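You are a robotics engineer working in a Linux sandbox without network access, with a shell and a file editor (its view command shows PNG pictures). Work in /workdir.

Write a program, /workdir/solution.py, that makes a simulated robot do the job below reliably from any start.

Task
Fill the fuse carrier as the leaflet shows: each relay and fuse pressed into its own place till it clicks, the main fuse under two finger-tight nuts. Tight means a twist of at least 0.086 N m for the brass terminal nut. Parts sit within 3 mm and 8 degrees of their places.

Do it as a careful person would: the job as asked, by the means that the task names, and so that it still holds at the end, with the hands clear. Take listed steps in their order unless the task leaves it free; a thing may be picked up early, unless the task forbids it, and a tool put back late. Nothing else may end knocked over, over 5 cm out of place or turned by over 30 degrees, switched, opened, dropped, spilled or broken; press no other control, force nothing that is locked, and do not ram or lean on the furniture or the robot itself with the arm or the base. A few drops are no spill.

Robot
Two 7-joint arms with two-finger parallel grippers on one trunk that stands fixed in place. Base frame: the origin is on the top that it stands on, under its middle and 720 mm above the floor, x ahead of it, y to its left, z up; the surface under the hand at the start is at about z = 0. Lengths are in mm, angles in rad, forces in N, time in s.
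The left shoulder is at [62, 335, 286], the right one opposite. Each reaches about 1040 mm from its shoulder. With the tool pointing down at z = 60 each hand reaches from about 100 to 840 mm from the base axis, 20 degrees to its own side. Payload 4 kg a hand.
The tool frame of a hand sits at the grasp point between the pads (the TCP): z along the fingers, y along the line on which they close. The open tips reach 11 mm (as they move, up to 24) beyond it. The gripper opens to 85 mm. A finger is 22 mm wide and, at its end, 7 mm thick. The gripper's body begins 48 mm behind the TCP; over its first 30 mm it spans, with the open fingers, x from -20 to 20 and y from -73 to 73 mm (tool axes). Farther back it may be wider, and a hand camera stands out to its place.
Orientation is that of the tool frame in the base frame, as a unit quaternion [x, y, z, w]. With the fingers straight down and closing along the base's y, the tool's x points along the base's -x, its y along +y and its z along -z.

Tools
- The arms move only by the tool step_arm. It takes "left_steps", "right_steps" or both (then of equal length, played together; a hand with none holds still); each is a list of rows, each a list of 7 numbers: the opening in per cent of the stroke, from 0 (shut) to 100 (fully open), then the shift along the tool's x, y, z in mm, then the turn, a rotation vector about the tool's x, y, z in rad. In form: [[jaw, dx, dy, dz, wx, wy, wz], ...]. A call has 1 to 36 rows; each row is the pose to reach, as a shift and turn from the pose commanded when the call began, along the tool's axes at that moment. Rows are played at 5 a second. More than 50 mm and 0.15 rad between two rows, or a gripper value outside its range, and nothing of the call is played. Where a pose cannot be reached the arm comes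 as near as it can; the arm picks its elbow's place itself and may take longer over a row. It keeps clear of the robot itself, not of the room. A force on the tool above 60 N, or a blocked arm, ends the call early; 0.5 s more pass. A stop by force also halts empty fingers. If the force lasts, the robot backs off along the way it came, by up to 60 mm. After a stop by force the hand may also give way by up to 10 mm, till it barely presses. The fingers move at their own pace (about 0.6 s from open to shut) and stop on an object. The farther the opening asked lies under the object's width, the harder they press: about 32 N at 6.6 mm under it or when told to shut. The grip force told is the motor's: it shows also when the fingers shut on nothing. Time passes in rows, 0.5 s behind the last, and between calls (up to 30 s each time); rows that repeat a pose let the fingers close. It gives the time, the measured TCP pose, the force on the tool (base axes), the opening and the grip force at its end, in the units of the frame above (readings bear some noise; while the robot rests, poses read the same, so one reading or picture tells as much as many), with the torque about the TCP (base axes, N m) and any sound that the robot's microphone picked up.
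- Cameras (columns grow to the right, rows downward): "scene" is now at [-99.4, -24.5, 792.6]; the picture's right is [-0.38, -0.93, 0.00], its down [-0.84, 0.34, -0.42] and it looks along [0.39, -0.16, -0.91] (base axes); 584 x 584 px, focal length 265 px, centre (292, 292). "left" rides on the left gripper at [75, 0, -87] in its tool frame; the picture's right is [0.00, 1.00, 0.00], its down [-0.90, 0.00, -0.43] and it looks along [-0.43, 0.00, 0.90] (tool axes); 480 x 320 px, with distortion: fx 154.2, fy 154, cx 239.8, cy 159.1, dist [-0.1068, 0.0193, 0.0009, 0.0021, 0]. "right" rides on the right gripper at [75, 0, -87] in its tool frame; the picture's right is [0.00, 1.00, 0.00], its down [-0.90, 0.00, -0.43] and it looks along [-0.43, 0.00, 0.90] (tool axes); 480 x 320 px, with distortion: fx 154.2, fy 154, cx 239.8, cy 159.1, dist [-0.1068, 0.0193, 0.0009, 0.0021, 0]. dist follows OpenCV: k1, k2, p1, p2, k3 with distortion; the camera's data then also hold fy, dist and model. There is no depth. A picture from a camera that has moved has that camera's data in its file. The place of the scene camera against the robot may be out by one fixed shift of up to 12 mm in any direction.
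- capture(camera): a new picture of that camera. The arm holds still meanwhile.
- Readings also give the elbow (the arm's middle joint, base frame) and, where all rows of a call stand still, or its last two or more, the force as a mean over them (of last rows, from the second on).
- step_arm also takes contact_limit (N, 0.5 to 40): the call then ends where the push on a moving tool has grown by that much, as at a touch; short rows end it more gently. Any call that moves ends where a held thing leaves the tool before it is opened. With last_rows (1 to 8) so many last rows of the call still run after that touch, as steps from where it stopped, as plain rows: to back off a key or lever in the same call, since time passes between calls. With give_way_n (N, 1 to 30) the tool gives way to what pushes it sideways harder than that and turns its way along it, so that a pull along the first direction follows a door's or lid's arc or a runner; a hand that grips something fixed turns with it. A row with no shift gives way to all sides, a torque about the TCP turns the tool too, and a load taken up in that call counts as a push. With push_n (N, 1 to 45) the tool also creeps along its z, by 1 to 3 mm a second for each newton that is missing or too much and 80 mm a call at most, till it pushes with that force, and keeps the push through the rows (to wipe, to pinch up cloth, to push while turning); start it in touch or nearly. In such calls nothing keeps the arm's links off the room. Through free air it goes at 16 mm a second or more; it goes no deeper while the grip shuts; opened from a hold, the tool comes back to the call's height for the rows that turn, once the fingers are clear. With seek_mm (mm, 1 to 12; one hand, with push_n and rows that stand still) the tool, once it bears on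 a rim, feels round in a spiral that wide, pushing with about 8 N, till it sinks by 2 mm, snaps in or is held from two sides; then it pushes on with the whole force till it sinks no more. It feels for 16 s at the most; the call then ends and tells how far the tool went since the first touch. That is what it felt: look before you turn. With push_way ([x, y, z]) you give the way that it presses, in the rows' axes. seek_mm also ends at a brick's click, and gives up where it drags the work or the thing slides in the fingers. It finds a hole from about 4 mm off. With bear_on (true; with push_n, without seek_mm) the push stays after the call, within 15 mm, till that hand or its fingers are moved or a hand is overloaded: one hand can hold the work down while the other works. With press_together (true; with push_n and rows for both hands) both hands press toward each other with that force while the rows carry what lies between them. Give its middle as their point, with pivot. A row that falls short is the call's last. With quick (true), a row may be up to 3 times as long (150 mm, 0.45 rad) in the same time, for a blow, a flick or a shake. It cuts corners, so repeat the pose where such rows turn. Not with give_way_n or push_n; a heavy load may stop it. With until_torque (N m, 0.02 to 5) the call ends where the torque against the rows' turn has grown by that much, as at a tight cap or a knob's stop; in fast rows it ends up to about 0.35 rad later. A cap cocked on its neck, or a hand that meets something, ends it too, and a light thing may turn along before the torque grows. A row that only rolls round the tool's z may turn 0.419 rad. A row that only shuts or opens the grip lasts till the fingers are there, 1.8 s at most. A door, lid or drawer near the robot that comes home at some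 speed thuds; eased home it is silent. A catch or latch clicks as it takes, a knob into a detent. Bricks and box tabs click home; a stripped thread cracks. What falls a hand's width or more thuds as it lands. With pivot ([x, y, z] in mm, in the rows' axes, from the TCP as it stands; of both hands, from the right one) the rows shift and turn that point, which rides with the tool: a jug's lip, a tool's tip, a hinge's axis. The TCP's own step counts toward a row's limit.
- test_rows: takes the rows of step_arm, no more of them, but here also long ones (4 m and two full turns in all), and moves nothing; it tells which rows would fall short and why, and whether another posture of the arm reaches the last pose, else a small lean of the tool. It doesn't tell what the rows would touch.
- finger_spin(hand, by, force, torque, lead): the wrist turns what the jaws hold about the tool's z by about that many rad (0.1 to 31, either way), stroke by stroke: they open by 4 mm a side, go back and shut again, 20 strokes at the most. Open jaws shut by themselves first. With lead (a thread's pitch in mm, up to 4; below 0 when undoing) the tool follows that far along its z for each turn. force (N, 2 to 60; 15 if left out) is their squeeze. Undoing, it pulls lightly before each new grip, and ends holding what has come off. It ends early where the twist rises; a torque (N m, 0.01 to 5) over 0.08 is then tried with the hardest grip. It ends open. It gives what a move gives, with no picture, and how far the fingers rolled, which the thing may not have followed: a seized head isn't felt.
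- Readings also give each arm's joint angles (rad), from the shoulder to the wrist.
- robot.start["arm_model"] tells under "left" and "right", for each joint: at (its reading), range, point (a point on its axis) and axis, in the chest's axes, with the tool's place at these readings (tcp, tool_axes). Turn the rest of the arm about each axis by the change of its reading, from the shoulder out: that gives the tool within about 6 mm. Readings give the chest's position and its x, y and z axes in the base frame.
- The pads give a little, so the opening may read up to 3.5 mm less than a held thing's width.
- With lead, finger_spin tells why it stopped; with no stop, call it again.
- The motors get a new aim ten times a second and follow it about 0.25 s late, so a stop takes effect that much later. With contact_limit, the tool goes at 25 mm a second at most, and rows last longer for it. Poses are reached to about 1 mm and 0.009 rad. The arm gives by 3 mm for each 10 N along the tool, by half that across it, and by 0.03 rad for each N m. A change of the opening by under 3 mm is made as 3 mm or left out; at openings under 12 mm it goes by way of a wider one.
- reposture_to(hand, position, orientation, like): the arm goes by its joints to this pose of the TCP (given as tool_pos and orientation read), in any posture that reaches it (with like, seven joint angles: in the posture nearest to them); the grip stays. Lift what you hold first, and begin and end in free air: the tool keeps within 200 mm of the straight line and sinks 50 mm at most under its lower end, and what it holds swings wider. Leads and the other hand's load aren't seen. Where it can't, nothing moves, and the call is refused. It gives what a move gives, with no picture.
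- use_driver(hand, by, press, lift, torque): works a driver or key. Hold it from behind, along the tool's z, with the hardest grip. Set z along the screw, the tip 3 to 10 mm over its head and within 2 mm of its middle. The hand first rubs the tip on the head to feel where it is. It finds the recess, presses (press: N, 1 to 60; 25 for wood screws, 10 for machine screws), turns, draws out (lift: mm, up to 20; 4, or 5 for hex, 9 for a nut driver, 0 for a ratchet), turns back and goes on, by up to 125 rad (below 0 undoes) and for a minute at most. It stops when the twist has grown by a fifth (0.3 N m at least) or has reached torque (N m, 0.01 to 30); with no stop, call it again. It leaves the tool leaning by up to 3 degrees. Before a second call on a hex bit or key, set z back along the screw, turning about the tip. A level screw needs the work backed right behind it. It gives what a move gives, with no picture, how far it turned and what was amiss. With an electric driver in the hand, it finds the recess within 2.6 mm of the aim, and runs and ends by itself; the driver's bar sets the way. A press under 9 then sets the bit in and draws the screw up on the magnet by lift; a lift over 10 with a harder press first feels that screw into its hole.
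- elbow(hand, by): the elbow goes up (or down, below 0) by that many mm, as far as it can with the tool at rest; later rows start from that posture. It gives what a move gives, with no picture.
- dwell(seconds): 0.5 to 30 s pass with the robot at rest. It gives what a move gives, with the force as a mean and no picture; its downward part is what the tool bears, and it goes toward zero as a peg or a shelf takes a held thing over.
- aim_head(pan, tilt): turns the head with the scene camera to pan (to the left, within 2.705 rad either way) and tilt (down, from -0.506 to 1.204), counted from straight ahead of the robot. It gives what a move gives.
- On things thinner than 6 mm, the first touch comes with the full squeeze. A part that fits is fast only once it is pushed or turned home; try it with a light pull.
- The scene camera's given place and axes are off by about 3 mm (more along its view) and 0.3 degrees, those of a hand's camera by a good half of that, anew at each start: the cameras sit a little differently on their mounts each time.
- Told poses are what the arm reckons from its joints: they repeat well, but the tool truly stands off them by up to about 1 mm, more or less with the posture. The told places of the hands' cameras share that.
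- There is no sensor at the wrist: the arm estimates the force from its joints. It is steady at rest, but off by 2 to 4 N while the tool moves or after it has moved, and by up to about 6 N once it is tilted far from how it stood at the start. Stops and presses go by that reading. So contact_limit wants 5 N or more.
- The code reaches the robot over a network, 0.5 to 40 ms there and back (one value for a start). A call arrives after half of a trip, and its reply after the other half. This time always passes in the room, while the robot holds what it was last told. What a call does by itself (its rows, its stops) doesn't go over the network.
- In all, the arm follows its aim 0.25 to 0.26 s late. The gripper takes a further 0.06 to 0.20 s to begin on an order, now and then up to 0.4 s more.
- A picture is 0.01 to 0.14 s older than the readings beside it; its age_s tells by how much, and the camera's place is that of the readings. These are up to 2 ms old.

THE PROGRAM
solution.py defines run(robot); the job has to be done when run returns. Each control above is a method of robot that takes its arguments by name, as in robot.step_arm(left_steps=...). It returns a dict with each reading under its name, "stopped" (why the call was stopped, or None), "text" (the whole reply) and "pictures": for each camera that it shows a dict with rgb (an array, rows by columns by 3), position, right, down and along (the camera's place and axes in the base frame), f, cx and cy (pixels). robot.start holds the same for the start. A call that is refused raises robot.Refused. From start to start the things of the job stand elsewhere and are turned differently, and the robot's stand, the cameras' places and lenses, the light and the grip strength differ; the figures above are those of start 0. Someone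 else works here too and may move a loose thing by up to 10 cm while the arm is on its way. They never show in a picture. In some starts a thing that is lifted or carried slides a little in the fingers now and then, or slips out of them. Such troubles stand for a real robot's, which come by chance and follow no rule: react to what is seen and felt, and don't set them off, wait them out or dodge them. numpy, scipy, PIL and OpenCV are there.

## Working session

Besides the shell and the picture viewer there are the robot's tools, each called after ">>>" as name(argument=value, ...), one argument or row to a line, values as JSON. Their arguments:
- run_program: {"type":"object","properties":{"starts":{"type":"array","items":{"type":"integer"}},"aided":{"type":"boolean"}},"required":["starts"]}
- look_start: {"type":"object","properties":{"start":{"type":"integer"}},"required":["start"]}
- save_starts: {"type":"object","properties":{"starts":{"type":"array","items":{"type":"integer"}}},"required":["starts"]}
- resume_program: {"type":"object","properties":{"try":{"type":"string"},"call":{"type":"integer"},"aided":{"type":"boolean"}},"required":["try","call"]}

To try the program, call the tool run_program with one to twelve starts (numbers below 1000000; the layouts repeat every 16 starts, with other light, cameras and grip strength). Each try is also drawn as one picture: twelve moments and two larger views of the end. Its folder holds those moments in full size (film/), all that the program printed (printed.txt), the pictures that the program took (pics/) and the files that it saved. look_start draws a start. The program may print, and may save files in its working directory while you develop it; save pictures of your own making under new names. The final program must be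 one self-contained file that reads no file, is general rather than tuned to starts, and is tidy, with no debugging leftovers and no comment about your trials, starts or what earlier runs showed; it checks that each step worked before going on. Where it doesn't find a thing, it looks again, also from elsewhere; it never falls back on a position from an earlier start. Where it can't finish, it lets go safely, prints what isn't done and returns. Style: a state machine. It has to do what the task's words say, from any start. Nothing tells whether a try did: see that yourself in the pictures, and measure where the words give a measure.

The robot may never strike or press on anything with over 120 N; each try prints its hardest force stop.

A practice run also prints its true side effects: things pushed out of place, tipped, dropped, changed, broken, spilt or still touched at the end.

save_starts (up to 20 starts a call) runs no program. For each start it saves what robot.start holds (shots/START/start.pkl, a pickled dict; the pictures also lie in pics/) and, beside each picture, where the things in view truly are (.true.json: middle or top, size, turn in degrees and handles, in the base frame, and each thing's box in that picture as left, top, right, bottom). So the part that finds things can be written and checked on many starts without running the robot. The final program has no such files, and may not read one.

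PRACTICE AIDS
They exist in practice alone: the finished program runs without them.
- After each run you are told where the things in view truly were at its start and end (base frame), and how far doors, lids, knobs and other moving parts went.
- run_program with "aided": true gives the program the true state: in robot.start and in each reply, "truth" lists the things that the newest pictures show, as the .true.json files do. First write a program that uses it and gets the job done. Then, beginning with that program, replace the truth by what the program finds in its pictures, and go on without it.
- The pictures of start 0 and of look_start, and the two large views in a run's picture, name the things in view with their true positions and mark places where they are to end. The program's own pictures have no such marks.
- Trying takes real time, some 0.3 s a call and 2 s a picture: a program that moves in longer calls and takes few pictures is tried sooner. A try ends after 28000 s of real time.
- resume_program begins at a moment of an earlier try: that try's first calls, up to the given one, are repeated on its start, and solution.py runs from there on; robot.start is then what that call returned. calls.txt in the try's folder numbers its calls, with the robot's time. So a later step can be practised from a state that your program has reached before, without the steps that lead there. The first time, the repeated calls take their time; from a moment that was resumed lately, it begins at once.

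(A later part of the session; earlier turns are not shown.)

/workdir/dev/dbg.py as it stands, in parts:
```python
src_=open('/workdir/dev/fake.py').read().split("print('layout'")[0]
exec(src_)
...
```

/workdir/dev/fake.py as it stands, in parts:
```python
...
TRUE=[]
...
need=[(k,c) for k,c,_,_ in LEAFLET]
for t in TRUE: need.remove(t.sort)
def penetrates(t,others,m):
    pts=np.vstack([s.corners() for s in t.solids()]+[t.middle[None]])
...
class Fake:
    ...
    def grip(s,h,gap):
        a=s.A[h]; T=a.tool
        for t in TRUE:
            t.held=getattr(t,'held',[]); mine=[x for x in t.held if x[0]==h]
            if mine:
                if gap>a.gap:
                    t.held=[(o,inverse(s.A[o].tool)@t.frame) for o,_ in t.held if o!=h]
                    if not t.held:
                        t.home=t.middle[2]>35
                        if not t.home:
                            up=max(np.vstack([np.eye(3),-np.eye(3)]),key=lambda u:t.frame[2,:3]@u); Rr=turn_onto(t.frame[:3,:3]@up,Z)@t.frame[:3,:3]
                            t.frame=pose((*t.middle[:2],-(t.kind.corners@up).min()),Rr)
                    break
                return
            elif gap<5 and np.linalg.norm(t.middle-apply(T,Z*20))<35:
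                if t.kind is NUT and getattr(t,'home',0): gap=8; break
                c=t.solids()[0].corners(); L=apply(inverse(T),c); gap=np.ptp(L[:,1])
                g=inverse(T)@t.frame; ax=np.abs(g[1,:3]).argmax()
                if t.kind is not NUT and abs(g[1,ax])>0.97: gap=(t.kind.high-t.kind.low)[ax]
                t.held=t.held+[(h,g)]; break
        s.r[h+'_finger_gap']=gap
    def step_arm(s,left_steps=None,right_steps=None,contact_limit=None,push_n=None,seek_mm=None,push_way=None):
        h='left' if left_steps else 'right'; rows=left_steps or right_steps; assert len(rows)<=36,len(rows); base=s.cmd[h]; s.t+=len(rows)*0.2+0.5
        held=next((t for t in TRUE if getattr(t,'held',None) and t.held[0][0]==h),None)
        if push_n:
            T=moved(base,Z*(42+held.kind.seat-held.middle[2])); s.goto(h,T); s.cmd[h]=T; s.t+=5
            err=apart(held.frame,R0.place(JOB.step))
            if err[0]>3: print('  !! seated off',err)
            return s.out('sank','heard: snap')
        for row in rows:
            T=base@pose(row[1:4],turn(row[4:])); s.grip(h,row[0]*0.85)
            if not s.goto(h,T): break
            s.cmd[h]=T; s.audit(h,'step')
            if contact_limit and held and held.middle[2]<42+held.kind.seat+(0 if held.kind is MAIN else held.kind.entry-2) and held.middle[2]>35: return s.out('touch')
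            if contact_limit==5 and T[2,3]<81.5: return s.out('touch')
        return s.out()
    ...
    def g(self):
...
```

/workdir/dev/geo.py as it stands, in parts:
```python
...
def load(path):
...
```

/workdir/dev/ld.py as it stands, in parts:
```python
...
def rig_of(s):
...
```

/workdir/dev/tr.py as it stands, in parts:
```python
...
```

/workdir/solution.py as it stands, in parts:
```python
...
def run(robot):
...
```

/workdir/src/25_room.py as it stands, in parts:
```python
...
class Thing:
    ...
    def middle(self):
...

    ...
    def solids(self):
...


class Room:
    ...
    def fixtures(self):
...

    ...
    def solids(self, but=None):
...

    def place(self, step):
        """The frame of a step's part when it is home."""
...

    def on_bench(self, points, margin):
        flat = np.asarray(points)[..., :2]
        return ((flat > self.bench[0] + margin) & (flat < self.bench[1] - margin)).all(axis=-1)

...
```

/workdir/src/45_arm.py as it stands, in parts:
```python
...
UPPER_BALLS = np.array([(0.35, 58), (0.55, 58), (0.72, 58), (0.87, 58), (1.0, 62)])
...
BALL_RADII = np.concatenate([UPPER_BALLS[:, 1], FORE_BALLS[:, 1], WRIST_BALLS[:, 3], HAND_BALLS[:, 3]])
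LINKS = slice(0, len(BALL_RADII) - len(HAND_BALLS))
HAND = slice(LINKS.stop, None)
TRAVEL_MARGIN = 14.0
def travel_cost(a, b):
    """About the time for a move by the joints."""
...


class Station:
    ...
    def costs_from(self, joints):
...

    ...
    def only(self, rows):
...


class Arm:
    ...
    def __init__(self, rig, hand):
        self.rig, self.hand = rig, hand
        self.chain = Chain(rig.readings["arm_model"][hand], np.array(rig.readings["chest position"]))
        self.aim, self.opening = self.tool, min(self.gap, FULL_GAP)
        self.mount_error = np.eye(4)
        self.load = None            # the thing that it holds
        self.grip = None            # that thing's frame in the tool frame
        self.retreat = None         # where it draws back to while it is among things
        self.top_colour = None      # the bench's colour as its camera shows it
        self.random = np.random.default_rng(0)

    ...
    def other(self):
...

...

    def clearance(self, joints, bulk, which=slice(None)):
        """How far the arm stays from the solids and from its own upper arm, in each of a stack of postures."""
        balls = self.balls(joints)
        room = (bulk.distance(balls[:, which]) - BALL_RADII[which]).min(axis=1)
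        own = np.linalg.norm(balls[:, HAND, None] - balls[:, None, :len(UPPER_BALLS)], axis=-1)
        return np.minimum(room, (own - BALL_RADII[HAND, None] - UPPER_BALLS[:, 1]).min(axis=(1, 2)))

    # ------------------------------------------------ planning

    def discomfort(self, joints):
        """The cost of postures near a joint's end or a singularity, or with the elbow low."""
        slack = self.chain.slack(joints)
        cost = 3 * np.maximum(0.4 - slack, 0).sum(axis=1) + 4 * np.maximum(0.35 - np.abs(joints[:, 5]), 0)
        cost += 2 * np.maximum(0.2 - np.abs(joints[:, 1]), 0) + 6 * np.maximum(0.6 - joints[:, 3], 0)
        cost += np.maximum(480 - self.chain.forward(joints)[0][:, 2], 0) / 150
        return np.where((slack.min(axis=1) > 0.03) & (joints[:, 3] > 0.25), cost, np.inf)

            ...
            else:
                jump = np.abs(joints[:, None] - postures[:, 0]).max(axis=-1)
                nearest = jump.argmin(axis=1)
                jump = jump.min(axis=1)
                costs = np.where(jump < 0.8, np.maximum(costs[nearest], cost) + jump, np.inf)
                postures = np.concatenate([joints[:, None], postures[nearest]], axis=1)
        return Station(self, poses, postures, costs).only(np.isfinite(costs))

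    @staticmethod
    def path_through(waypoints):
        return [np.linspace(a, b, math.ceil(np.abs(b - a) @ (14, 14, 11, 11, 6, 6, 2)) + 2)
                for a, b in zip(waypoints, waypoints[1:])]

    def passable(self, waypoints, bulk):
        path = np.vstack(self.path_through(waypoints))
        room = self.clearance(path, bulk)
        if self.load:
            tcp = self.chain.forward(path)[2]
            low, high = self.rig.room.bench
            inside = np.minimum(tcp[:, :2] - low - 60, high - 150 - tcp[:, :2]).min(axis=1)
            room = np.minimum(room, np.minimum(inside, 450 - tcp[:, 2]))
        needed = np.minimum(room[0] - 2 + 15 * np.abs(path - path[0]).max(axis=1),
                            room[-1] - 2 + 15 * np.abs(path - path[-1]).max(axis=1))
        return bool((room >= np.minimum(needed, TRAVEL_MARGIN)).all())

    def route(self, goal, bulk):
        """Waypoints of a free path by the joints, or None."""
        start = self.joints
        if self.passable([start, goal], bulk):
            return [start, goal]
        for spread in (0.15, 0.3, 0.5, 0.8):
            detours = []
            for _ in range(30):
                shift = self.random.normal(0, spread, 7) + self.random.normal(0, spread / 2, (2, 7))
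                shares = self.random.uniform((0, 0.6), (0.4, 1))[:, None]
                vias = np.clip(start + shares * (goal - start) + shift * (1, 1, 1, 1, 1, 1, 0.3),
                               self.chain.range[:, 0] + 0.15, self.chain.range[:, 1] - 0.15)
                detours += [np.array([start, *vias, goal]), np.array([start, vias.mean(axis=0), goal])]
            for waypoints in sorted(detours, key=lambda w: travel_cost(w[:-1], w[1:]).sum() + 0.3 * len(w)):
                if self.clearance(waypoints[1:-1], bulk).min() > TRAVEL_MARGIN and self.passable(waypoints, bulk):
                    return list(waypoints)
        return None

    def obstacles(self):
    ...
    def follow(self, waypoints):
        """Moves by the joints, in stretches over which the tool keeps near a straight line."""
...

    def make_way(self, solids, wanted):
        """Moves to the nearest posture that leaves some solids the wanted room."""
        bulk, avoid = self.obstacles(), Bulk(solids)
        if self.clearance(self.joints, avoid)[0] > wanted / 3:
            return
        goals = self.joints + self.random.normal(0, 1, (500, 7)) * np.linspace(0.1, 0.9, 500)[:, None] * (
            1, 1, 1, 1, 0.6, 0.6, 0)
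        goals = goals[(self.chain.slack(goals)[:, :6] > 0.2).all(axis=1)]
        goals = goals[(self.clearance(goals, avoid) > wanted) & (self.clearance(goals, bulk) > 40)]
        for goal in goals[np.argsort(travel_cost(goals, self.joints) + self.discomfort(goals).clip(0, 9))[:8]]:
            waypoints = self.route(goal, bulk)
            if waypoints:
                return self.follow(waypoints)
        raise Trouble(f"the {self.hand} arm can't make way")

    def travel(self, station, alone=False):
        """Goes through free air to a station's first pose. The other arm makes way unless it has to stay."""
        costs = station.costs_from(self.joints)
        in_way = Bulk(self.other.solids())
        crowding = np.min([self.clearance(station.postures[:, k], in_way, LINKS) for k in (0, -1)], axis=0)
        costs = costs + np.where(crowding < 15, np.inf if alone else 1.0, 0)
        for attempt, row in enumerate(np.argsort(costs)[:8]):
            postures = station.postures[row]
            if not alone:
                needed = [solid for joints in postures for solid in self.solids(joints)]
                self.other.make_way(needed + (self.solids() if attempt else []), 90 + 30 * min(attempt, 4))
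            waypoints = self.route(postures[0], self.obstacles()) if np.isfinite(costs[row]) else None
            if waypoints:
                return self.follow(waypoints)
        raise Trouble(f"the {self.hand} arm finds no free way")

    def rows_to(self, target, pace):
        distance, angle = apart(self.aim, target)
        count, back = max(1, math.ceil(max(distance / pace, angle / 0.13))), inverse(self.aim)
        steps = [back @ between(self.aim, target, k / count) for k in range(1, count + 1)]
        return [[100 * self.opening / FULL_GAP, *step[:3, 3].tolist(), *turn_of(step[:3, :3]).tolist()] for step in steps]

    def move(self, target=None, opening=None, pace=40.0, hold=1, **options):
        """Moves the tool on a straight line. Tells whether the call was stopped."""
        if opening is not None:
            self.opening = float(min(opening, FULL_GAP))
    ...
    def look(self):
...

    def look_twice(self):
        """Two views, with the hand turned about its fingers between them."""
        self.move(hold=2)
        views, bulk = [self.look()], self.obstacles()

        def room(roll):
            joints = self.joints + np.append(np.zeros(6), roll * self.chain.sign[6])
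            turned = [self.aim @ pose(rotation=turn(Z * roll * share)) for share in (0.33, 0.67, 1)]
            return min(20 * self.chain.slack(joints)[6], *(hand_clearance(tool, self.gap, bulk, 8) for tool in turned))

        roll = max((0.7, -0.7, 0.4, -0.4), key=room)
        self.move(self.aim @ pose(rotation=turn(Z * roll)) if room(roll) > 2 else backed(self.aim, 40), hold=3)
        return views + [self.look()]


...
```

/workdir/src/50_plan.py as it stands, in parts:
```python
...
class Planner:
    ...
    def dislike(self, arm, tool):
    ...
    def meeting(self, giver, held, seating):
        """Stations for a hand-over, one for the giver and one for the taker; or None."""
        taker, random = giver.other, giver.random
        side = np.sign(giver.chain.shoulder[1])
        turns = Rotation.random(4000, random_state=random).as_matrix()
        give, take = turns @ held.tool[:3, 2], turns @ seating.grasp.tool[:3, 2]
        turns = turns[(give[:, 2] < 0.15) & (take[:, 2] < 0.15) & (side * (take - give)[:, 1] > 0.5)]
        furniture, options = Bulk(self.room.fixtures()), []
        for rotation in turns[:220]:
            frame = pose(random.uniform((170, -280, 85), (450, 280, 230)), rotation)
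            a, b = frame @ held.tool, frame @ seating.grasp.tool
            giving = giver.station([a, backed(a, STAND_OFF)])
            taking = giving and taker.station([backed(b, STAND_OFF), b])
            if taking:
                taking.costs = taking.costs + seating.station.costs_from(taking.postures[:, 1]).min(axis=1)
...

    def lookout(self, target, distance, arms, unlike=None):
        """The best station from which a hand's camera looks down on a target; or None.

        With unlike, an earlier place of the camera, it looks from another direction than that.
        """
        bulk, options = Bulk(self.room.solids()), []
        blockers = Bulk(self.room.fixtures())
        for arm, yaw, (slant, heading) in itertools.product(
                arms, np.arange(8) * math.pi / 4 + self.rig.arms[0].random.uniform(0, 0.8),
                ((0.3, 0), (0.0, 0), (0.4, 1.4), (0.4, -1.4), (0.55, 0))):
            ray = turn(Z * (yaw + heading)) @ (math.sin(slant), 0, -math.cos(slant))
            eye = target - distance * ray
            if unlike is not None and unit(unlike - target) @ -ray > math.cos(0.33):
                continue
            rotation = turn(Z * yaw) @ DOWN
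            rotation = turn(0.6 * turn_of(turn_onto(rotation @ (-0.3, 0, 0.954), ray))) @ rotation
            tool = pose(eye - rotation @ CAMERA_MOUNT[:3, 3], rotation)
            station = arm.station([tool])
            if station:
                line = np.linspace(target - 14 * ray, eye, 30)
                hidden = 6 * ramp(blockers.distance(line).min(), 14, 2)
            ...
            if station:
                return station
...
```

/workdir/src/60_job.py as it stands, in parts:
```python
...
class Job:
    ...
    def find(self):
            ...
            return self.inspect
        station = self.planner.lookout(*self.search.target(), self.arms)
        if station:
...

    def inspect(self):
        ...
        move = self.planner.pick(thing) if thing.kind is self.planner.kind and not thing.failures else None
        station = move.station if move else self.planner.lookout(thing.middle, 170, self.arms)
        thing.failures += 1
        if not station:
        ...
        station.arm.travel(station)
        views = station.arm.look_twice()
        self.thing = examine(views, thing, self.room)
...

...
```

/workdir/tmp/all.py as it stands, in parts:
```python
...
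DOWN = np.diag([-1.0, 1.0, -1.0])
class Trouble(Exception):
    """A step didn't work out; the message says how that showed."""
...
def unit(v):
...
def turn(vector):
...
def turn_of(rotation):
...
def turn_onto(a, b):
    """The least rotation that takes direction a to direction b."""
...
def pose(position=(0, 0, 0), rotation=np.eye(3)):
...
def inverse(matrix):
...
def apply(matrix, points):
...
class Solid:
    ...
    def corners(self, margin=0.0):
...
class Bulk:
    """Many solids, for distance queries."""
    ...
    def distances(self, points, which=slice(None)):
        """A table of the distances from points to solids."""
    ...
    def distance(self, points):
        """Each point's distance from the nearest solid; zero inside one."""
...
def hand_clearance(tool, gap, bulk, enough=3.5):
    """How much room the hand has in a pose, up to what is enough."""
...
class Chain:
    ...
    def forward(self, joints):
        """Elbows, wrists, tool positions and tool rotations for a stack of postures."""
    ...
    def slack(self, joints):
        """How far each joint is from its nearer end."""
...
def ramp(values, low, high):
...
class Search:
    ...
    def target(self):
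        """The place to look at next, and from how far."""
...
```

```bash
cd /workdir; export OMP_NUM_THREADS=1; sed -i 's/^UPPER_BALLS = .*/UPPER_BALLS = np.array([(0.45, 58), (0.6, 58), (0.74, 58), (0.87, 58), (1.0, 62)])/' src/45_arm.py; timeout 550 python3 dev/fake.py 0 -v
```

```text
layout 0 [ 270. -169.]
  None looking round survey calibrate sim 51 cpu 0.6
  0 red main fuse for (0, -108) find inspect pick carry(r) line_up sim 36 cpu 1.8
brass nut for (-25, -108): the nut isn't down
brass nut for (-25, -108): the nut touches -3 mm over its seat
brass nut for (-25, -108): the nut touches -3 mm over its seat
brass nut for (-25, -108): the nut touches -3 mm over its seat
brass nut for (-25, -108): the nut touches -3 mm over its seat
brass nut for (-25, -108): the nut touches -3 mm over its seat
brass nut for (-25, -108): the nut touches -3 mm over its seat
brass nut for (-25, -108): the nut touches -3 mm over its seat
brass nut for (-25, -108): the nut touches -3 mm over its seat
brass nut for (-25, -108): the nut touches -3 mm over its seat
brass nut for (-25, -108): the nut touches -3 mm over its seat
brass nut for (-25, -108): the nut touches -3 mm over its seat
brass nut for (-25, -108): the nut touches -3 mm over its seat
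  1 brass nut for (-25, -108) find inspect pick carry(l) line_up recover find find find find find inspect pick carry(l) line_up recover carry(l) line_up recover carry(l) line_up recover carry(l) line_up recover carry(l) line_up recover carry(l) line_up recover carry(l) line_up recover carry(l) line_up recover carry(l) line_up recover carry(l) line_up recover carry(l) line_up recover carry(l) line_up recover give_up sim 436 cpu 4.1
brass nut for (25, -108): the left arm finds no free way
brass nut for (25, -108): the left arm finds no free way
brass nut for (25, -108): the left arm finds no free way
brass nut for (25, -108): the right arm finds no free way
brass nut for (25, -108): the left arm finds no free way
brass nut for (25, -108): the left arm finds no free way
brass nut for (25, -108): the right arm finds no free way
brass nut for (25, -108): the left arm can't make way
  !! right repo hand-other -9.7 step 2 at [166.5 398.6 106.6]
brass nut for (25, -108): the right arm finds no free way
brass nut for (25, -108): the left arm can't make way
brass nut for (25, -108): the left arm can't make way
brass nut for (25, -108): the right arm finds no free way
  2 brass nut for (25, -108) find inspect find find recover find recover find find find find find find find find find recover find find find recover find find find find find find find find find find find recover find find find find find find find recover find find find find find find find recover find find find find find find find find find find find find find find find find find find find find find find find recover find find find find find find find find find find find find find find find find find find find find find find find recover find find find find find recover find find find find find find find recover find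 find find find find find find find find find find find find find find find find find recover find give_up sim 641 cpu 29.1
  !! left repo hand-room -2.0 step 3 at [-234.8 -403.4  424.7]
  3 black relay for (40, 76) find inspect pick carry(r) hand_over carry(l) line_up sim 77 cpu 2.6
  4 grey relay for (40, 31) find inspect pick carry(r) hand_over carry(l) line_up sim 78 cpu 1.3
  5 black relay for (40, -14) find inspect pick carry(r) hand_over carry(l) line_up sim 78 cpu 1.4
blue relay for (40, -59): the right arm finds no free way
  6 blue relay for (40, -59) find inspect pick carry(r) hand_over recover carry(r) hand_over carry(l) line_up sim 84 cpu 2.0
  7 pink cartridge fuse for (45, 119) find inspect pick carry(l) hand_over carry(r) line_up sim 72 cpu 3.8
  8 green cartridge fuse for (0, 119) find inspect pick carry(r) hand_over carry(l) line_up sim 70 cpu 2.8
  9 yellow cartridge fuse for (-45, 119) find inspect pick carry(l) hand_over carry(r) line_up sim 68 cpu 3.5
  10 green blade fuse for (-35, 81) find inspect pick carry(r) hand_over carry(l) line_up sim 74 cpu 2.1
yellow blade fuse for (-35, 58): the fingers shut at 22 mm, not at 36
  11 yellow blade fuse for (-35, 58) find inspect pick recover find inspect pick carry(r) hand_over carry(l) line_up sim 101 cpu 14.5
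HIDDEN red blade fuse
HIDDEN red blade fuse
HIDDEN red blade fuse
  12 red blade fuse for (-35, 35) find inspect find inspect find inspect find inspect pick carry(l) park inspect pick carry(r) hand_over carry(l) line_up sim 135 cpu 9.5
  !! seated off (np.float64(22.74452026041772), 0.04697672713624232)
  13 orange blade fuse for (-35, 12) find inspect pick carry(r) hand_over carry(l) line_up sim 68 cpu 4.0
yellow blade fuse for (-35, -11): the fingers shut at 22 mm, not at 36
yellow blade fuse for (-35, -11): the fingers shut at 22 mm, not at 36
  !! left repo hand-room -2.0 step 14 at [406.2 -67.5  80. ]
yellow blade fuse for (-35, -11): the fingers shut at 22 mm, not at 34
yellow blade fuse for (-35, -11): the fingers shut at 22 mm, not at 34
yellow blade fuse for (-35, -11): the fingers shut at 22 mm, not at 36
yellow blade fuse for (-35, -11): the fingers shut at 22 mm, not at 36
yellow blade fuse for (-35, -11): the fingers shut at 22 mm, not at 36
yellow blade fuse for (-35, -11): the fingers shut at 22 mm, not at 36
yellow blade fuse for (-35, -11): the fingers shut at 22 mm, not at 35
yellow blade fuse for (-35, -11): the fingers shut at 22 mm, not at 34
yellow blade fuse for (-35, -11): the fingers shut at 22 mm, not at 34
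yellow blade fuse for (-35, -11): the fingers shut at 22 mm, not at 35
  14 yellow blade fuse for (-35, -11) find inspect pick recover find inspect pick recover find inspect pick recover find inspect pick recover find inspect pick recover find inspect pick recover find inspect pick recover find inspect pick recover find inspect pick recover find inspect pick recover find inspect pick recover find inspect pick recover find inspect pick carry(l) park inspect pick carry(r) hand_over carry(l) line_up sim 368 cpu 53.8
  !! seated off (np.float64(22.857318588820497), 0.015149785407837428)
  15 blue blade fuse for (-35, -34) find inspect pick carry(l) hand_over carry(r) line_up sim 71 cpu 4.7
  !! right repo hand-room -2.0 step 16 at [383.6 117.  665.2]
  !! right repo links -26.4 step 16 at [396.7 140.  300.6]
  !! left repo hand-other -1.7 step 16 at [ 188.4 -492.5  182.1]
green blade fuse for (-35, -57): no hand gets near enough to look
green blade fuse for (-35, -57): the left arm finds no free way
green blade fuse for (-35, -57): the left arm finds no free way
green blade fuse for (-35, -57): the left arm can't make way
green blade fuse for (-35, -57): the left arm finds no free way
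green blade fuse for (-35, -57): the left arm finds no free way
green blade fuse for (-35, -57): the left arm finds no free way
green blade fuse for (-35, -57): the left arm finds no free way
green blade fuse for (-35, -57): the left arm finds no free way
green blade fuse for (-35, -57): the left arm finds no free way
green blade fuse for (-35, -57): the left arm can't make way
green blade fuse for (-35, -57): the left arm finds no free way
green blade fuse for (-35, -57): the left arm finds no free way
  16 green blade fuse for (-35, -57) find inspect pick carry(r) hand_over carry(l) line_up carry(l) hand_over carry(l) hand_over carry(l) hand_over carry(l) hand_over carry(l) hand_over carry(l) park inspect recover find find find find find find recover find find find find find recover find find find find find recover find recover find find find find find find find find find find find find find recover find find recover find find recover find find find find find find find recover find find recover find recover find find recover find find find recover give_up sim 463 cpu 32.4
Not done: brass nut for (-25, -108); brass nut for (25, -108); green blade fuse for (-35, -57)
  sim 2972 cpu 175
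```

```bash
cd /workdir; export OMP_NUM_THREADS=1; python3 - <<'E'
s=open('/workdir/src/45_arm.py').read()
a=s.index('    def passable(self'); b=s.index('    def route(self')
s=s[:a]+'''    def passable(self, waypoints, bulk):
        """Whether a path keeps its margin; what is closer than that at either end may only fall back from there."""
        path = np.vstack(self.path_through(waypoints))
        balls = self.balls(path)
        room = bulk.distances(balls).reshape(*balls.shape[:2], -1) - BALL_RADII[:, None]
        room = np.c_[room.reshape(len(path), -1), self.own_room(balls)]
        if self.load:
            tcp = self.chain.forward(path)[2]
            low, high = self.rig.room.bench
            room = np.c_[room, tcp[:, :2] - low - 60, high - 150 - tcp[:, :2], 450 - tcp[:, 2]]
        needed = np.minimum(*(room[end] - 2 + 15 * np.abs(path - path[end]).max(axis=1)[:, None] for end in (0, -1)))
        return bool((room >= np.minimum(needed, TRAVEL_MARGIN)).all())

'''+s[b:]
a=s.index('    def clearance(self'); b=s.index('    # ------------------------------------------------ planning')
s=s[:a]+'''    @staticmethod
    def own_room(balls):
        """How far the hand stays from its own upper arm."""
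        spans = np.linalg.norm(balls[:, HAND, None] - balls[:, None, :len(UPPER_BALLS)], axis=-1)
        return (spans - BALL_RADII[HAND, None] - UPPER_BALLS[:, 1]).min(axis=(1, 2))

    def clearance(self, joints, bulk, which=slice(None)):
        """How far the arm stays from the solids and from itself, in each of a stack of postures."""
        balls = self.balls(joints)
        return np.minimum((bulk.distance(balls[:, which]) - BALL_RADII[which]).min(axis=1), self.own_room(balls))

'''+s[b:]
s=s.replace('''        """The cost of postures near a joint's end or a singularity, or with the elbow low."""''','''        """The cost of postures near a joint's end or a singularity, with the elbow low, or far across."""''')
s=s.replace('''        cost += np.maximum(480 - self.chain.forward(joints)[0][:, 2], 0) / 150
''','''        elbow, wrist, _, _ = self.chain.forward(joints)
        cost += np.maximum(480 - elbow[:, 2], 0) / 150 + np.maximum(-self.side * wrist[:, 1] - 150, 0) / 250
''')
s=s.replace('''        self.aim, self.opening = self.tool, min(self.gap, FULL_GAP)
''','''        self.side = np.sign(self.chain.shoulder[1])
        self.aim, self.opening = self.tool, self.gap
''')
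a=s.index('    def make_way(self'); b=s.index('    def rows_to(self')
s=s[:a]+'''    def make_way(self, solids, wanted):
        """Draws back toward its own side till some solids have the wanted room. Tells whether they have it."""
        bulk, avoid, now = self.obstacles(), Bulk(solids), self.joints
        if self.clearance(now, avoid)[0] > wanted / 2:
            return True
        homes = self.chain.postures(pose(self.chain.shoulder + (330, 150 * self.side, 30), DOWN))
        homes[:, 6] = np.clip(now[6], -2.5, 2.5)
        home = homes[(self.discomfort(homes) + 0.5 * travel_cost(homes, now)).argmin()]
        shares = np.linspace(0.1, 1.3, 600)[:, None]
        goals = now + np.minimum(shares, 1) * (home - now)
        goals[:, :6] += self.random.normal(0, 0.35, (600, 6)) * shares
        costs = self.discomfort(goals) + travel_cost(goals, now) + 0.7 * travel_cost(goals, home)
        costs[(self.clearance(goals, avoid) < wanted) | (self.clearance(goals, bulk) < 40)] = np.inf
        for row in np.argsort(costs)[:40:5]:
            waypoints = np.isfinite(costs[row]) and self.route(goals[row], bulk)
            if waypoints:
                self.follow(waypoints)
                return True
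        return False

    def fits_beside(self, postures, bulk):
        """Whether the arm keeps off some solids in a stack of postures, be it narrowly with its hand."""
        _, _, tcp, rotation = self.chain.forward(postures[0])
        return (self.clearance(postures, bulk, LINKS).min() > 10
                and hand_clearance(pose(tcp[0], rotation[0]), self.gap, bulk, 9) > 8)

    def travel(self, station, alone=False):
        """Goes through free air to a station's first pose. The other arm makes way unless it has to stay."""
        crowding = self.clearance(station.postures[:, 0], Bulk(self.other.solids()), LINKS)
        costs = station.costs_from(self.joints) + np.where(crowding < 15, 9 if alone else 1, 0)
        for attempt, postures in enumerate(station.postures[np.argsort(costs)[[0, 0] + list(range(len(costs)))[1:7]]]):
            if not alone:
                swept = np.linspace(self.joints, postures[0], 7)[3 * (attempt == 0):] if attempt < 2 else postures[:1]
                needed = [solid for joints in (*swept, postures[-1]) for solid in self.solids(joints)]
                if not self.other.make_way(needed, 80) and attempt == 2:
                    self.make_way(self.other.solids(), 250)
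            waypoints = self.fits_beside(postures, Bulk(self.other.solids())) and self.route(postures[0], self.obstacles())
            if waypoints:
                return self.follow(waypoints)
        raise Trouble(f"the {self.hand} arm finds no free way")

'''+s[b:]
s=s.replace('''    def look_twice(self):
        """Two views, with the hand turned about its fingers between them."""
        self.move(hold=2)
        views, bulk = [self.look()], self.obstacles()
''','''    def look_twice(self, target):
        """Two views of a point, with the hand turned about its fingers between them."""
        self.move(hold=2)
        views, bulk = [self.look()], self.obstacles()
''')
s=s.replace('''            return min(20 * self.chain.slack(joints)[6], *(hand_clearance(tool, self.gap, bulk, 8) for tool in turned))
''','''            least = min(20 * self.chain.slack(joints)[6], *(hand_clearance(tool, self.gap, bulk, 8) for tool in turned))
            return least * (1 - 0.6 * self.rig.room.hidden(target, turned[-1]))
''')
open('/workdir/src/45_arm.py','w').write(s)

s=open('/workdir/src/25_room.py').read()
s=s.replace('''    def on_bench(self''','''    def hidden(self, target, tool):
        """How far the fixtures stand between a hand's camera and a part at a point, from 0 to 1."""
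        eye = apply(tool, CAMERA_MOUNT[:3, 3])
        line = np.linspace(target + 30 * unit(eye - target), eye, 30)
        return float(ramp(Bulk(self.fixtures()).distance(line).min(), 14, 4))

    def on_bench(self''')
open('/workdir/src/25_room.py','w').write(s)

s=open('/workdir/src/50_plan.py').read()
a=s.index('    def lookout(self')
s=s[:a]+'''    def lookout(self, target, distance):
        """The best station from which a hand's camera looks down on a target; or None."""
        bulk, options = Bulk(self.room.solids()), []
        for arm, yaw, (slant, heading) in itertools.product(
                self.rig.arms, np.arange(8) * math.pi / 4 + self.rig.arms[0].random.uniform(0, 0.8),
                ((0.3, 0), (0.0, 0), (0.4, 1.4), (0.4, -1.4), (0.55, 0))):
            ray = turn(Z * (yaw + heading)) @ (math.sin(slant), 0, -math.cos(slant))
            rotation = turn(Z * yaw) @ DOWN
            rotation = turn(0.6 * turn_of(turn_onto(rotation @ (-0.3, 0, 0.954), ray))) @ rotation
            tool = pose(target - distance * ray - rotation @ CAMERA_MOUNT[:3, 3], rotation)
            station = arm.station([tool])
            if station:
                cost = station.cost() + 6 * self.room.hidden(target, tool) + slant + self.dislike(arm, tool)
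                options.append((cost, station))
        for _, station in sorted(options, key=lambda option: option[0]):
            station = station.only(station.arm.clearance(station.postures[:, 0], bulk) > 10)
            if station:
                return station
        return None


'''
s=s.replace('''        side = np.sign(giver.chain.shoulder[1])
''','').replace("(side * (take - give)","(giver.side * (take - give)")
open('/workdir/src/50_plan.py','w').write(s)

s=open('/workdir/src/60_job.py').read()
s=s.replace("self.planner.lookout(*self.search.target(), self.arms)","self.planner.lookout(*self.search.target())")
s=s.replace('''        station = move.station if move else self.planner.lookout(thing.middle, 170, self.arms)
''','''        in_sight = move and self.room.hidden(thing.middle, move.station.poses[0]) < 0.3
        station = move.station if in_sight else self.planner.lookout(thing.middle, 185)
''').replace("look_twice()","look_twice(thing.middle)")
open('/workdir/src/60_job.py','w').write(s)

s=open('/workdir/dev/fake.py').read()
s=s.replace('''                if t.kind is NUT and getattr(t,'home',0): gap=8; break
                c=t.solids()[0].corners(); L=apply(inverse(T),c); gap=np.ptp(L[:,1])
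''','''                if getattr(t,'home',0):
                    if t.kind is NUT: gap=8; break
                    continue
                sh=np.linspace(0,1,12)[:,None,None,None]; L=apply(inverse(T),np.vstack([(c[:,None]+sh*(c-c[:,None])).reshape(-1,3) for c in [x.corners() for x in t.solids()]]))
                L=L[(np.abs(L[:,0])<11)&(L[:,2]<24)&(np.abs(L[:,1])<a.gap/2+1)]
                if not len(L): continue
                gap=np.ptp(L[:,1])
''').replace("if t.kind is not NUT and abs(g[1,ax])>0.97: gap=(t.kind.high-t.kind.low)[ax]","if t.kind is not NUT and abs(g[1,ax])>0.97 and abs(gap-(t.kind.high-t.kind.low)[ax])<5: gap=(t.kind.high-t.kind.low)[ax]")
s=s.replace("            if mine:\n","            if mine:\n").replace("        for t in TRUE:\n            t.held=getattr","        if gap<5 and s.r.get(h+'_stud'): return\n        s.r[h+'_stud']=False\n        for t in sorted(TRUE,key=lambda t:not getattr(t,'held',None)):\n            t.held=getattr").replace("gap=8; break","gap=8; s.r[h+'_stud']=True; break")
s=s.replace("held.middle[2]>35: return","held.middle[2]>35 and np.linalg.norm(held.middle[:2]-R0.place(JOB.step)[:2,3])<5: return")
s=s.replace("held.kind.seat+(0 if held.kind is MAIN else held.kind.entry-2)","held.kind.seat+(1 if held.kind is MAIN else held.kind.entry-1)")
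open('/workdir/dev/fake.py','w').write(s)
E
timeout 550 python3 dev/fake.py 0 -v > tmp/f0.txt 2>&1 & timeout 550 python3 dev/fake.py 4 -v > tmp/f4.txt 2>&1; wait; cut -c1-250 tmp/f0.txt tmp/f4.txt
```

```text
layout 0 [ 270. -169.]
  None looking round survey calibrate sim 51 cpu 0.7
  0 red main fuse for (0, -108) find inspect pick carry(r) line_up sim 36 cpu 2.0
  !! left step hand-room 0.0 step 1 at [ 244.9 -276.5   86. ]
  1 brass nut for (-25, -108) find inspect pick carry(l) line_up sim 224 cpu 1.7
  !! left step hand-room 0.0 step 2 at [ 295.  -276.5   85.7]
  2 brass nut for (25, -108) find find find find inspect pick carry(l) line_up sim 248 cpu 1.8
  3 black relay for (40, 76) find inspect pick carry(l) hand_over carry(r) line_up sim 73 cpu 2.1
  4 grey relay for (40, 31) find inspect pick carry(r) hand_over carry(l) line_up sim 78 cpu 1.8
  5 black relay for (40, -14) find inspect pick carry(r) hand_over carry(l) line_up sim 81 cpu 1.7
  6 blue relay for (40, -59) find inspect pick carry(r) hand_over carry(l) line_up sim 75 cpu 1.8
  7 pink cartridge fuse for (45, 119) find inspect pick carry(r) hand_over carry(l) line_up sim 78 cpu 4.4
  8 green cartridge fuse for (0, 119) find inspect pick carry(r) hand_over carry(l) line_up sim 77 cpu 3.0
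  9 yellow cartridge fuse for (-45, 119) find inspect pick carry(l) hand_over carry(r) line_up sim 73 cpu 3.9
  10 green blade fuse for (-35, 81) find inspect pick carry(r) hand_over carry(l) line_up sim 78 cpu 2.6
  11 yellow blade fuse for (-35, 58) find inspect pick carry(l) park inspect pick carry(r) hand_over carry(l) line_up sim 110 cpu 15.0
HIDDEN red blade fuse
HIDDEN red blade fuse
HIDDEN red blade fuse
HIDDEN red blade fuse
HIDDEN red blade fuse
  12 red blade fuse for (-35, 35) find inspect find inspect find inspect find inspect find inspect find inspect pick carry(l) park inspect pick carry(r) hand_over carry(l) line_up sim 163 cpu 9.9
  13 orange blade fuse for (-35, 12) find inspect pick carry(r) hand_over carry(l) line_up sim 67 cpu 4.0
  14 yellow blade fuse for (-35, -11) find inspect pick carry(r) hand_over carry(l) line_up sim 82 cpu 4.2
  15 blue blade fuse for (-35, -34) find inspect pick carry(l) hand_over carry(r) line_up sim 69 cpu 4.3
  16 green blade fuse for (-35, -57) find inspect pick carry(r) hand_over carry(l) line_up sim 71 cpu 3.8
The carrier is filled.
  sim 1741 cpu 70
layout 4 [ 276. -259.]
  None looking round survey calibrate sim 50 cpu 0.7
  0 red main fuse for (0, -108) find find find inspect pick carry(r) line_up sim 45 cpu 2.3
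  !! unreachable right [ 254.  -366.4   88. ] 1
brass nut for (-25, -108): the right hand ended 0 mm from its aim: None
  !! unreachable right [ 253.3 -366.6   88.3] 1
brass nut for (-25, -108): the right hand ended 0 mm from its aim: None
brass nut for (-25, -108): the left arm finds no free way
brass nut for (-25, -108): the right arm finds no free way
brass nut for (-25, -108): the left arm finds no free way
brass nut for (-25, -108): the left arm finds no free way
brass nut for (-25, -108): the right arm finds no free way
brass nut for (-25, -108): the left arm finds no free way
brass nut for (-25, -108): the left arm finds no free way
brass nut for (-25, -108): the right arm finds no free way
brass nut for (-25, -108): the right arm finds no free way
brass nut for (-25, -108): the left arm finds no free way
brass nut for (-25, -108): the right arm finds no free way
  1 brass nut for (-25, -108) find inspect pick carry(r) line_up recover find find inspect pick carry(r) line_up recover find find recover find find find find recover find find find find find recover find find find find find find find find find find 
brass nut for (25, -108): the right arm finds no free way
brass nut for (25, -108): the left arm finds no free way
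brass nut for (25, -108): the right arm finds no free way
brass nut for (25, -108): the right arm finds no free way
brass nut for (25, -108): the left arm finds no free way
brass nut for (25, -108): the left arm finds no free way
brass nut for (25, -108): the right arm finds no free way
brass nut for (25, -108): the right arm finds no free way
brass nut for (25, -108): the left arm finds no free way
brass nut for (25, -108): the left arm finds no free way
brass nut for (25, -108): the left arm finds no free way
brass nut for (25, -108): the left arm finds no free way
brass nut for (25, -108): the right arm finds no free way
  2 brass nut for (25, -108) find find find find find recover find recover find recover find find find find find find recover find find find recover find find find find find find find find find find recover find find find find find find find find fin
black relay for (40, 76): the left arm finds no free way
  3 black relay for (40, 76) find inspect pick carry(r) hand_over recover carry(r) hand_over carry(l) line_up sim 97 cpu 4.2
  4 grey relay for (40, 31) find inspect pick carry(r) hand_over carry(l) line_up sim 74 cpu 1.4
black relay for (40, -14): the right arm finds no free way
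  5 black relay for (40, -14) find inspect recover find inspect pick carry(r) hand_over carry(l) line_up sim 89 cpu 5.5
  6 blue relay for (40, -59) find inspect pick carry(l) hand_over carry(r) line_up sim 73 cpu 1.9
  7 pink cartridge fuse for (45, 119) find inspect pick carry(l) hand_over carry(r) line_up sim 75 cpu 4.6
  8 green cartridge fuse for (0, 119) find inspect pick carry(l) hand_over carry(r) line_up sim 78 cpu 4.0
  9 yellow cartridge fuse for (-45, 119) find inspect pick carry(r) hand_over carry(l) line_up sim 71 cpu 7.1
green blade fuse for (-35, 81): no hand gets near enough to look
  10 green blade fuse for (-35, 81) find inspect recover find inspect pick carry(r) hand_over carry(l) line_up sim 71 cpu 2.5
  11 yellow blade fuse for (-35, 58) find inspect pick carry(r) park inspect pick carry(r) hand_over carry(r) hand_over carry(l) line_up sim 113 cpu 10.8
  12 red blade fuse for (-35, 35) find inspect pick carry(r) hand_over carry(l) line_up sim 75 cpu 3.7
  13 orange blade fuse for (-35, 12) find inspect pick carry(r) hand_over carry(l) line_up sim 69 cpu 3.2
  14 yellow blade fuse for (-35, -11) find inspect pick carry(r) hand_over carry(l) line_up sim 69 cpu 4.0
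  15 blue blade fuse for (-35, -34) find inspect pick carry(l) park inspect pick carry(r) hand_over carry(l) line_up sim 115 cpu 5.6
green blade fuse for (-35, -57): the right arm finds no free way
green blade fuse for (-35, -57): the left arm finds no free way
green blade fuse for (-35, -57): the left arm finds no free way
green blade fuse for (-35, -57): the right arm finds no free way
green blade fuse for (-35, -57): the right arm finds no free way
green blade fuse for (-35, -57): the left arm finds no free way
green blade fuse for (-35, -57): the right arm finds no free way
green blade fuse for (-35, -57): the left arm finds no free way
green blade fuse for (-35, -57): the left arm finds no free way
green blade fuse for (-35, -57): the right arm finds no free way
green blade fuse for (-35, -57): the right arm finds no free way
green blade fuse for (-35, -57): the right arm finds no free way
green blade fuse for (-35, -57): the right arm finds no free way
  16 green blade fuse for (-35, -57) find find find recover find find find find find recover find find find find find find find recover find find find find find find find find find find recover find find find find find find find find find find find f
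Not done: brass nut for (-25, -108); brass nut for (25, -108); green blade fuse for (-35, -57)
  sim 2549 cpu 158
```

```bash
cd /workdir; export OMP_NUM_THREADS=1; cat > dev/dbg.py <<'E'
src_=open('/workdir/dev/fake.py').read().split("print('layout'")[0]
exec(src_)
tv=Arm.travel; N=[0]
def why(self,a,b,bulk):
    path=np.vstack(self.path_through([a,b])); balls=self.balls(path)
    room=bulk.distances(balls).reshape(*balls.shape[:2],-1)-BALL_RADII[:,None]
    i,bb,s=np.unravel_index(room.argmin(),room.shape); return 'worst %.0f at %d/%d ball %d solid %d %s own %.0f start %.0f end %.0f'%(room.min(),i,len(path),bb,s,bulk.solids[s].frame[:3,3],self.own_room(balls).min(),room[0].min(),room[-1].min())
def travel(self,station,alone=False):
    try: return tv(self,station,alone)
    except Trouble:
        print('FAIL',self.hand,alone,'joints',self.joints,self.tool[:3,3],'other',self.other.joints,self.other.tool[:3,3],'goal',station.poses[0][:3,3],len(station.costs))
        c=station.costs_from(self.joints); bulk=self.obstacles()
        for r in np.argsort(c)[:3]:
            P=station.postures[r]; print('   ',P[0],'%.1f'%c[r],self.fits_beside(P,Bulk(self.other.solids())),why(self,self.joints,P[0],bulk))
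        N[0]+=1
        if N[0]>5: raise SystemExit
        raise
Arm.travel=travel
JOB.run()
E
python3 dev/dbg.py 4 | cut -c1-220
```

```text
  !! unreachable right [ 254.  -366.4   88. ] 1
brass nut for (-25, -108): the right hand ended 0 mm from its aim: None
  !! unreachable right [ 253.3 -366.6   88.3] 1
brass nut for (-25, -108): the right hand ended 0 mm from its aim: None
FAIL left False joints [ 1.5  0.3  0.3  2.  -0.2  1.1 -2.3] [113.7  67.6 189.5] other [-2.2 -0.6 -1.4  2.3 -0.6  1.1 -2.4] [ 253.1 -366.4  163. ] goal [-105.8 -140.3  179.1] 4
    [-0.6 -1.1 -1.6  1.4 -0.9  1.6 -1.5] 2.3 True worst -62 at 34/89 ball 4 solid 3 [   0.  905. 1000.] own 168 start 48 end 29
    [-0.6 -1.2 -1.4  1.4 -1.1  1.8 -1.4] 3.1 True worst -62 at 30/90 ball 4 solid 3 [   0.  905. 1000.] own 168 start 48 end 41
    [-0.6 -1.1 -1.6  1.4  2.2 -1.6  1.7] 4.3 True worst -62 at 45/119 ball 4 solid 3 [   0.  905. 1000.] own 168 start 48 end 29
brass nut for (-25, -108): the left arm finds no free way
FAIL right False joints [-2.7 -0.7 -1.9  2.1 -0.6  0.9 -1.7] [ 324.6 -445.7  119.5] other [ 0.8  0.6  0.   1.8  0.5  1.3 -1.9] [393.1 219.2 171.7] goal [ 68.  101.  106.6] 28
    [-1.4 -0.7 -2.6  1.6 -0.4  1.2 -2.1] 1.3 False worst -52 at 21/38 ball 8 solid 30 [391.4  57.5 362. ] own 199 start 40 end -15
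    [-1.5 -0.7 -2.9  1.6 -0.3  1.1 -2.2] 1.8 False worst -52 at 22/39 ball 8 solid 29 [311.2  93.  520.7] own 199 start 40 end -15
    [-1.4 -0.7 -2.6  1.6  2.7 -1.2  1.1] 3.6 False worst -60 at 48/73 ball 12 solid 44 [392.3 139.9 265. ] own 199 start 40 end -15
brass nut for (-25, -108): the right arm finds no free way
FAIL left False joints [ 0.4  0.6 -0.2  1.6  0.4  1.  -1.9] [528.7 163.1 135.5] other [-0.2  0.7 -1.3  1.5 -2.3 -1.6  0.1] [ 493.2 -209.8  280.6] goal [-110.2  -97.6  106.6] 8
    [-0.6 -1.1 -1.8  1.5 -0.8  1.5 -0.9] 2.1 True worst -48 at 54/72 ball 7 solid 6 [-85.   0. 420.] own 250 start 59 end 12
    [ 2.7  1.2  1.4  1.5 -0.9  1.6 -0.9] 2.6 True worst -62 at 50/74 ball 4 solid 6 [-85.   0. 420.] own 241 start 59 end 12
    [ 2.7  1.4  1.8  1.5 -1.2  1.9 -0.7] 4.1 True worst -62 at 58/85 ball 4 solid 6 [-85.   0. 420.] own 195 start 59 end 12
brass nut for (-25, -108): the left arm finds no free way
FAIL left False joints [ 0.7  1.  -0.9  1.3  1.   1.2 -1.2] [ 341.  -214.2  115.6] other [-2.   0.7 -0.6  1.6 -2.6 -1.1  0.5] [  -5.4 -782.   115.6] goal [ -86.8 -340.3  115.6] 12
    [ 1.7  1.  -0.5  0.9  0.6  1.2 -1.2] 1.5 True worst -60 at 17/30 ball 12 solid 9 [  60.  -330.   167.9] own 294 start 13 end 20
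    [ 1.5  1.2 -1.1  0.9  1.1  1.4 -1.4] 1.6 True worst -60 at 14/26 ball 12 solid 9 [  60.  -330.   167.9] own 266 start 13 end 31
    [ 1.5  1.5 -2.   0.9  2.   1.9 -1.4] 3.6 True worst -60 at 21/49 ball 12 solid 28 [   7.8 -456.4  449. ] own 191 start 13 end 31
brass nut for (-25, -108): the left arm finds no free way
FAIL right False joints [-2.   0.7 -0.6  1.6 -2.6 -1.1  0.5] [  -5.4 -782.   115.6] other [ 0.7  1.  -0.9  1.3  1.   1.2 -1.2] [ 341.  -214.2  115.6] goal [ 79.5  96.8 106.6] 23
    [-2.2 -0.9  2.1  1.6 -2.5 -1.3 -1.8] 2.7 False worst -52 at 48/66 ball 8 solid 6 [-85.   0. 420.] own 244 start 55 end -17
    [-1.4 -0.7 -2.7  1.6 -0.3  1.2  2.3] 2.8 False worst -57 at 62/85 ball 12 solid 28 [195.5 218.7 406.7] own 270 start 55 end -12
    [ 1.   0.9 -1.   1.6 -2.5 -1.3 -1.8] 2.8 False worst -52 at 52/58 ball 8 solid 28 [195.5 218.7 406.7] own 241 start 55 end -12
brass nut for (-25, -108): the right arm finds no free way
FAIL left False joints [ 0.   0.4 -0.3  2.3  0.6  0.7 -1.3] [352.2 328.9 106.6] other [-1.   1.2 -1.2  1.  -2.2 -1.2  2.4] [ 661.6 -682.4  106.6] goal [-108.2 -101.1  106.6] 4
    [-0.6 -1.2 -1.7  1.4 -0.9  1.6 -0.9] 2.2 True worst -48 at 53/72 ball 7 solid 6 [-85.   0. 420.] own 206 start 13 end 14
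    [-0.6 -1.4 -1.3  1.4 -1.2  1.9 -0.8] 3.8 True worst -48 at 55/75 ball 7 solid 6 [-85.   0. 420.] own 183 start 13 end 14
    [-0.6 -1.2 -1.7  1.4  2.2 -1.6  2.2] 4.0 True worst -48 at 64/87 ball 7 solid 6 [-85.   0. 420.] own 210 start 13 end 14
```

```bash
cd /workdir; export OMP_NUM_THREADS=1; cat > dev/t11.py <<'E'
exec(open('/workdir/dev/ld.py').read())
C=pickle.load(open('/workdir/dev/carriers.pkl','rb'))
print(type(C), C if not isinstance(C,dict) else list(C.items())[:1])
for s in range(16):
    rig,st=rig_of(s); c=rig.room.carrier[:3,3]; out=[]
    for dx in (-25.4,25.4):
        for arm in rig.arms:
            ch=arm.chain; p=np.array([c[0]+dx,c[1]-107.5,82]); res=None
            for lean in np.arange(0,0.5,0.01):
                d=unit((p-ch.shoulder)*(1,1,0)); d=-d if np.linalg.norm(p-ch.shoulder)>600 else d
                T=pose(p,turn_onto(Z,Z*math.cos(lean)+d*math.sin(lean))@DOWN)
                Q=ch.postures(T,np.arange(-3,3,0.02))
                if len(Q): res='%s lean %.2f q4 %.2f-%.2f'%(arm.hand[0],lean,Q[:,3].min(),Q[:,3].max()); break
            out.append(res)
    print(s,c[:2],rig.arms[0].chain.shoulder,out)
print(ch.upper,ch.fore,ch.hand,ch.offsets)
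E
python3 dev/t11.py | cut -c1-200
```

```text
<class 'list'> [array([ 272.8, -174.3,    0. ]), array([222.8,  77.7,   0. ]), array([272.8, -74.3,   0. ]), array([266.8, 129.7,   0. ]), array([ 278.8, -268.3,    0. ]), array([ 278.8, -266.3,    0.
0 [ 270. -169.] [ 60.  330.  285.8] ['l lean 0.00 q4 1.00-1.05', 'r lean 0.06 q4 2.53-2.53', 'l lean 0.00 q4 0.90-0.96', 'r lean 0.00 q4 2.44-2.50']
1 [219.  77.] [ 59.8 329.8 285.9] ['l lean 0.00 q4 2.00-2.06', 'r lean 0.00 q4 2.18-2.24', 'l lean 0.00 q4 1.94-1.99', 'r lean 0.00 q4 2.11-2.16']
2 [270. -73.] [ 59.9 330.  285.7] ['l lean 0.00 q4 1.43-1.49', 'r lean 0.00 q4 2.45-2.51', 'l lean 0.00 q4 1.35-1.40', 'r lean 0.00 q4 2.33-2.38']
3 [264. 125.] [ 60.  330.1 285.8] ['l lean 0.00 q4 2.08-2.14', 'r lean 0.00 q4 1.98-2.04', 'l lean 0.00 q4 1.99-2.05', 'r lean 0.00 q4 1.90-1.95']
4 [ 276. -259.] [ 60.  330.  285.8] ['l lean 0.00 q4 0.22-0.28', 'r lean 0.06 q4 2.52-2.53', 'l lean 0.04 q4 0.16-0.21', 'r lean 0.00 q4 2.43-2.49']
5 [ 276. -256.] [ 60.1 330.2 285.9] ['l lean 0.00 q4 0.28-0.33', 'r lean 0.06 q4 2.53-2.53', 'l lean 0.03 q4 0.14-0.19', 'r lean 0.00 q4 2.43-2.49']
6 [261. -72.] [ 59.8 330.1 285.7] ['l lean 0.00 q4 1.45-1.50', 'r lean 0.00 q4 2.47-2.52', 'l lean 0.00 q4 1.37-1.42', 'r lean 0.00 q4 2.35-2.41']
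7 [ 222. -215.] [ 60.1 330.  285.8] ['l lean 0.00 q4 0.80-0.85', 'r lean 0.26 q4 2.53-2.53', 'l lean 0.00 q4 0.71-0.76', 'r lean 0.08 q4 2.53-2.53']
8 [279.  31.] [ 60.2 330.  285.8] ['l lean 0.00 q4 1.78-1.84', 'r lean 0.00 q4 2.21-2.26', 'l lean 0.00 q4 1.70-1.75', 'r lean 0.00 q4 2.11-2.16']
9 [270. -14.] [ 60.1 329.9 285.8] ['l lean 0.00 q4 1.65-1.70', 'r lean 0.00 q4 2.33-2.39', 'l lean 0.00 q4 1.57-1.62', 'r lean 0.00 q4 2.22-2.28']
10 [276. 122.] [ 60.  329.9 285.6] ['l lean 0.00 q4 2.05-2.11', 'r lean 0.00 q4 1.97-2.03', 'l lean 0.00 q4 1.96-2.02', 'r lean 0.00 q4 1.88-1.94']
11 [174. -21.] [ 60.  330.  285.6] ['l lean 0.00 q4 1.72-1.78', 'r lean 0.00 q4 2.50-2.53', 'l lean 0.00 q4 1.68-1.73', 'r lean 0.00 q4 2.43-2.48']
12 [ 228. -213.] [ 59.9 329.9 285.7] ['l lean 0.00 q4 0.80-0.86', 'r lean 0.24 q4 2.52-2.53', 'l lean 0.00 q4 0.71-0.77', 'r lean 0.06 q4 2.52-2.53']
13 [273.  31.] [ 59.9 330.  285.8] ['l lean 0.00 q4 1.79-1.84', 'r lean 0.00 q4 2.22-2.27', 'l lean 0.00 q4 1.71-1.76', 'r lean 0.00 q4 2.12-2.17']
14 [273. -76.] [ 60.1 330.1 285.8] ['l lean 0.00 q4 1.42-1.47', 'r lean 0.00 q4 2.45-2.51', 'l lean 0.00 q4 1.33-1.39', 'r lean 0.00 q4 2.33-2.38']
15 [270. -62.] [ 60.  330.1 285.8] ['l lean 0.00 q4 1.47-1.53', 'r lean 0.00 q4 2.43-2.49', 'l lean 0.00 q4 1.39-1.45', 'r lean 0.00 q4 2.31-2.37']
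420.7359562836417 314.4507553343633 309.5002228829786 (np.float64(-11.763977629689009), np.float64(12.878426391429116))
```

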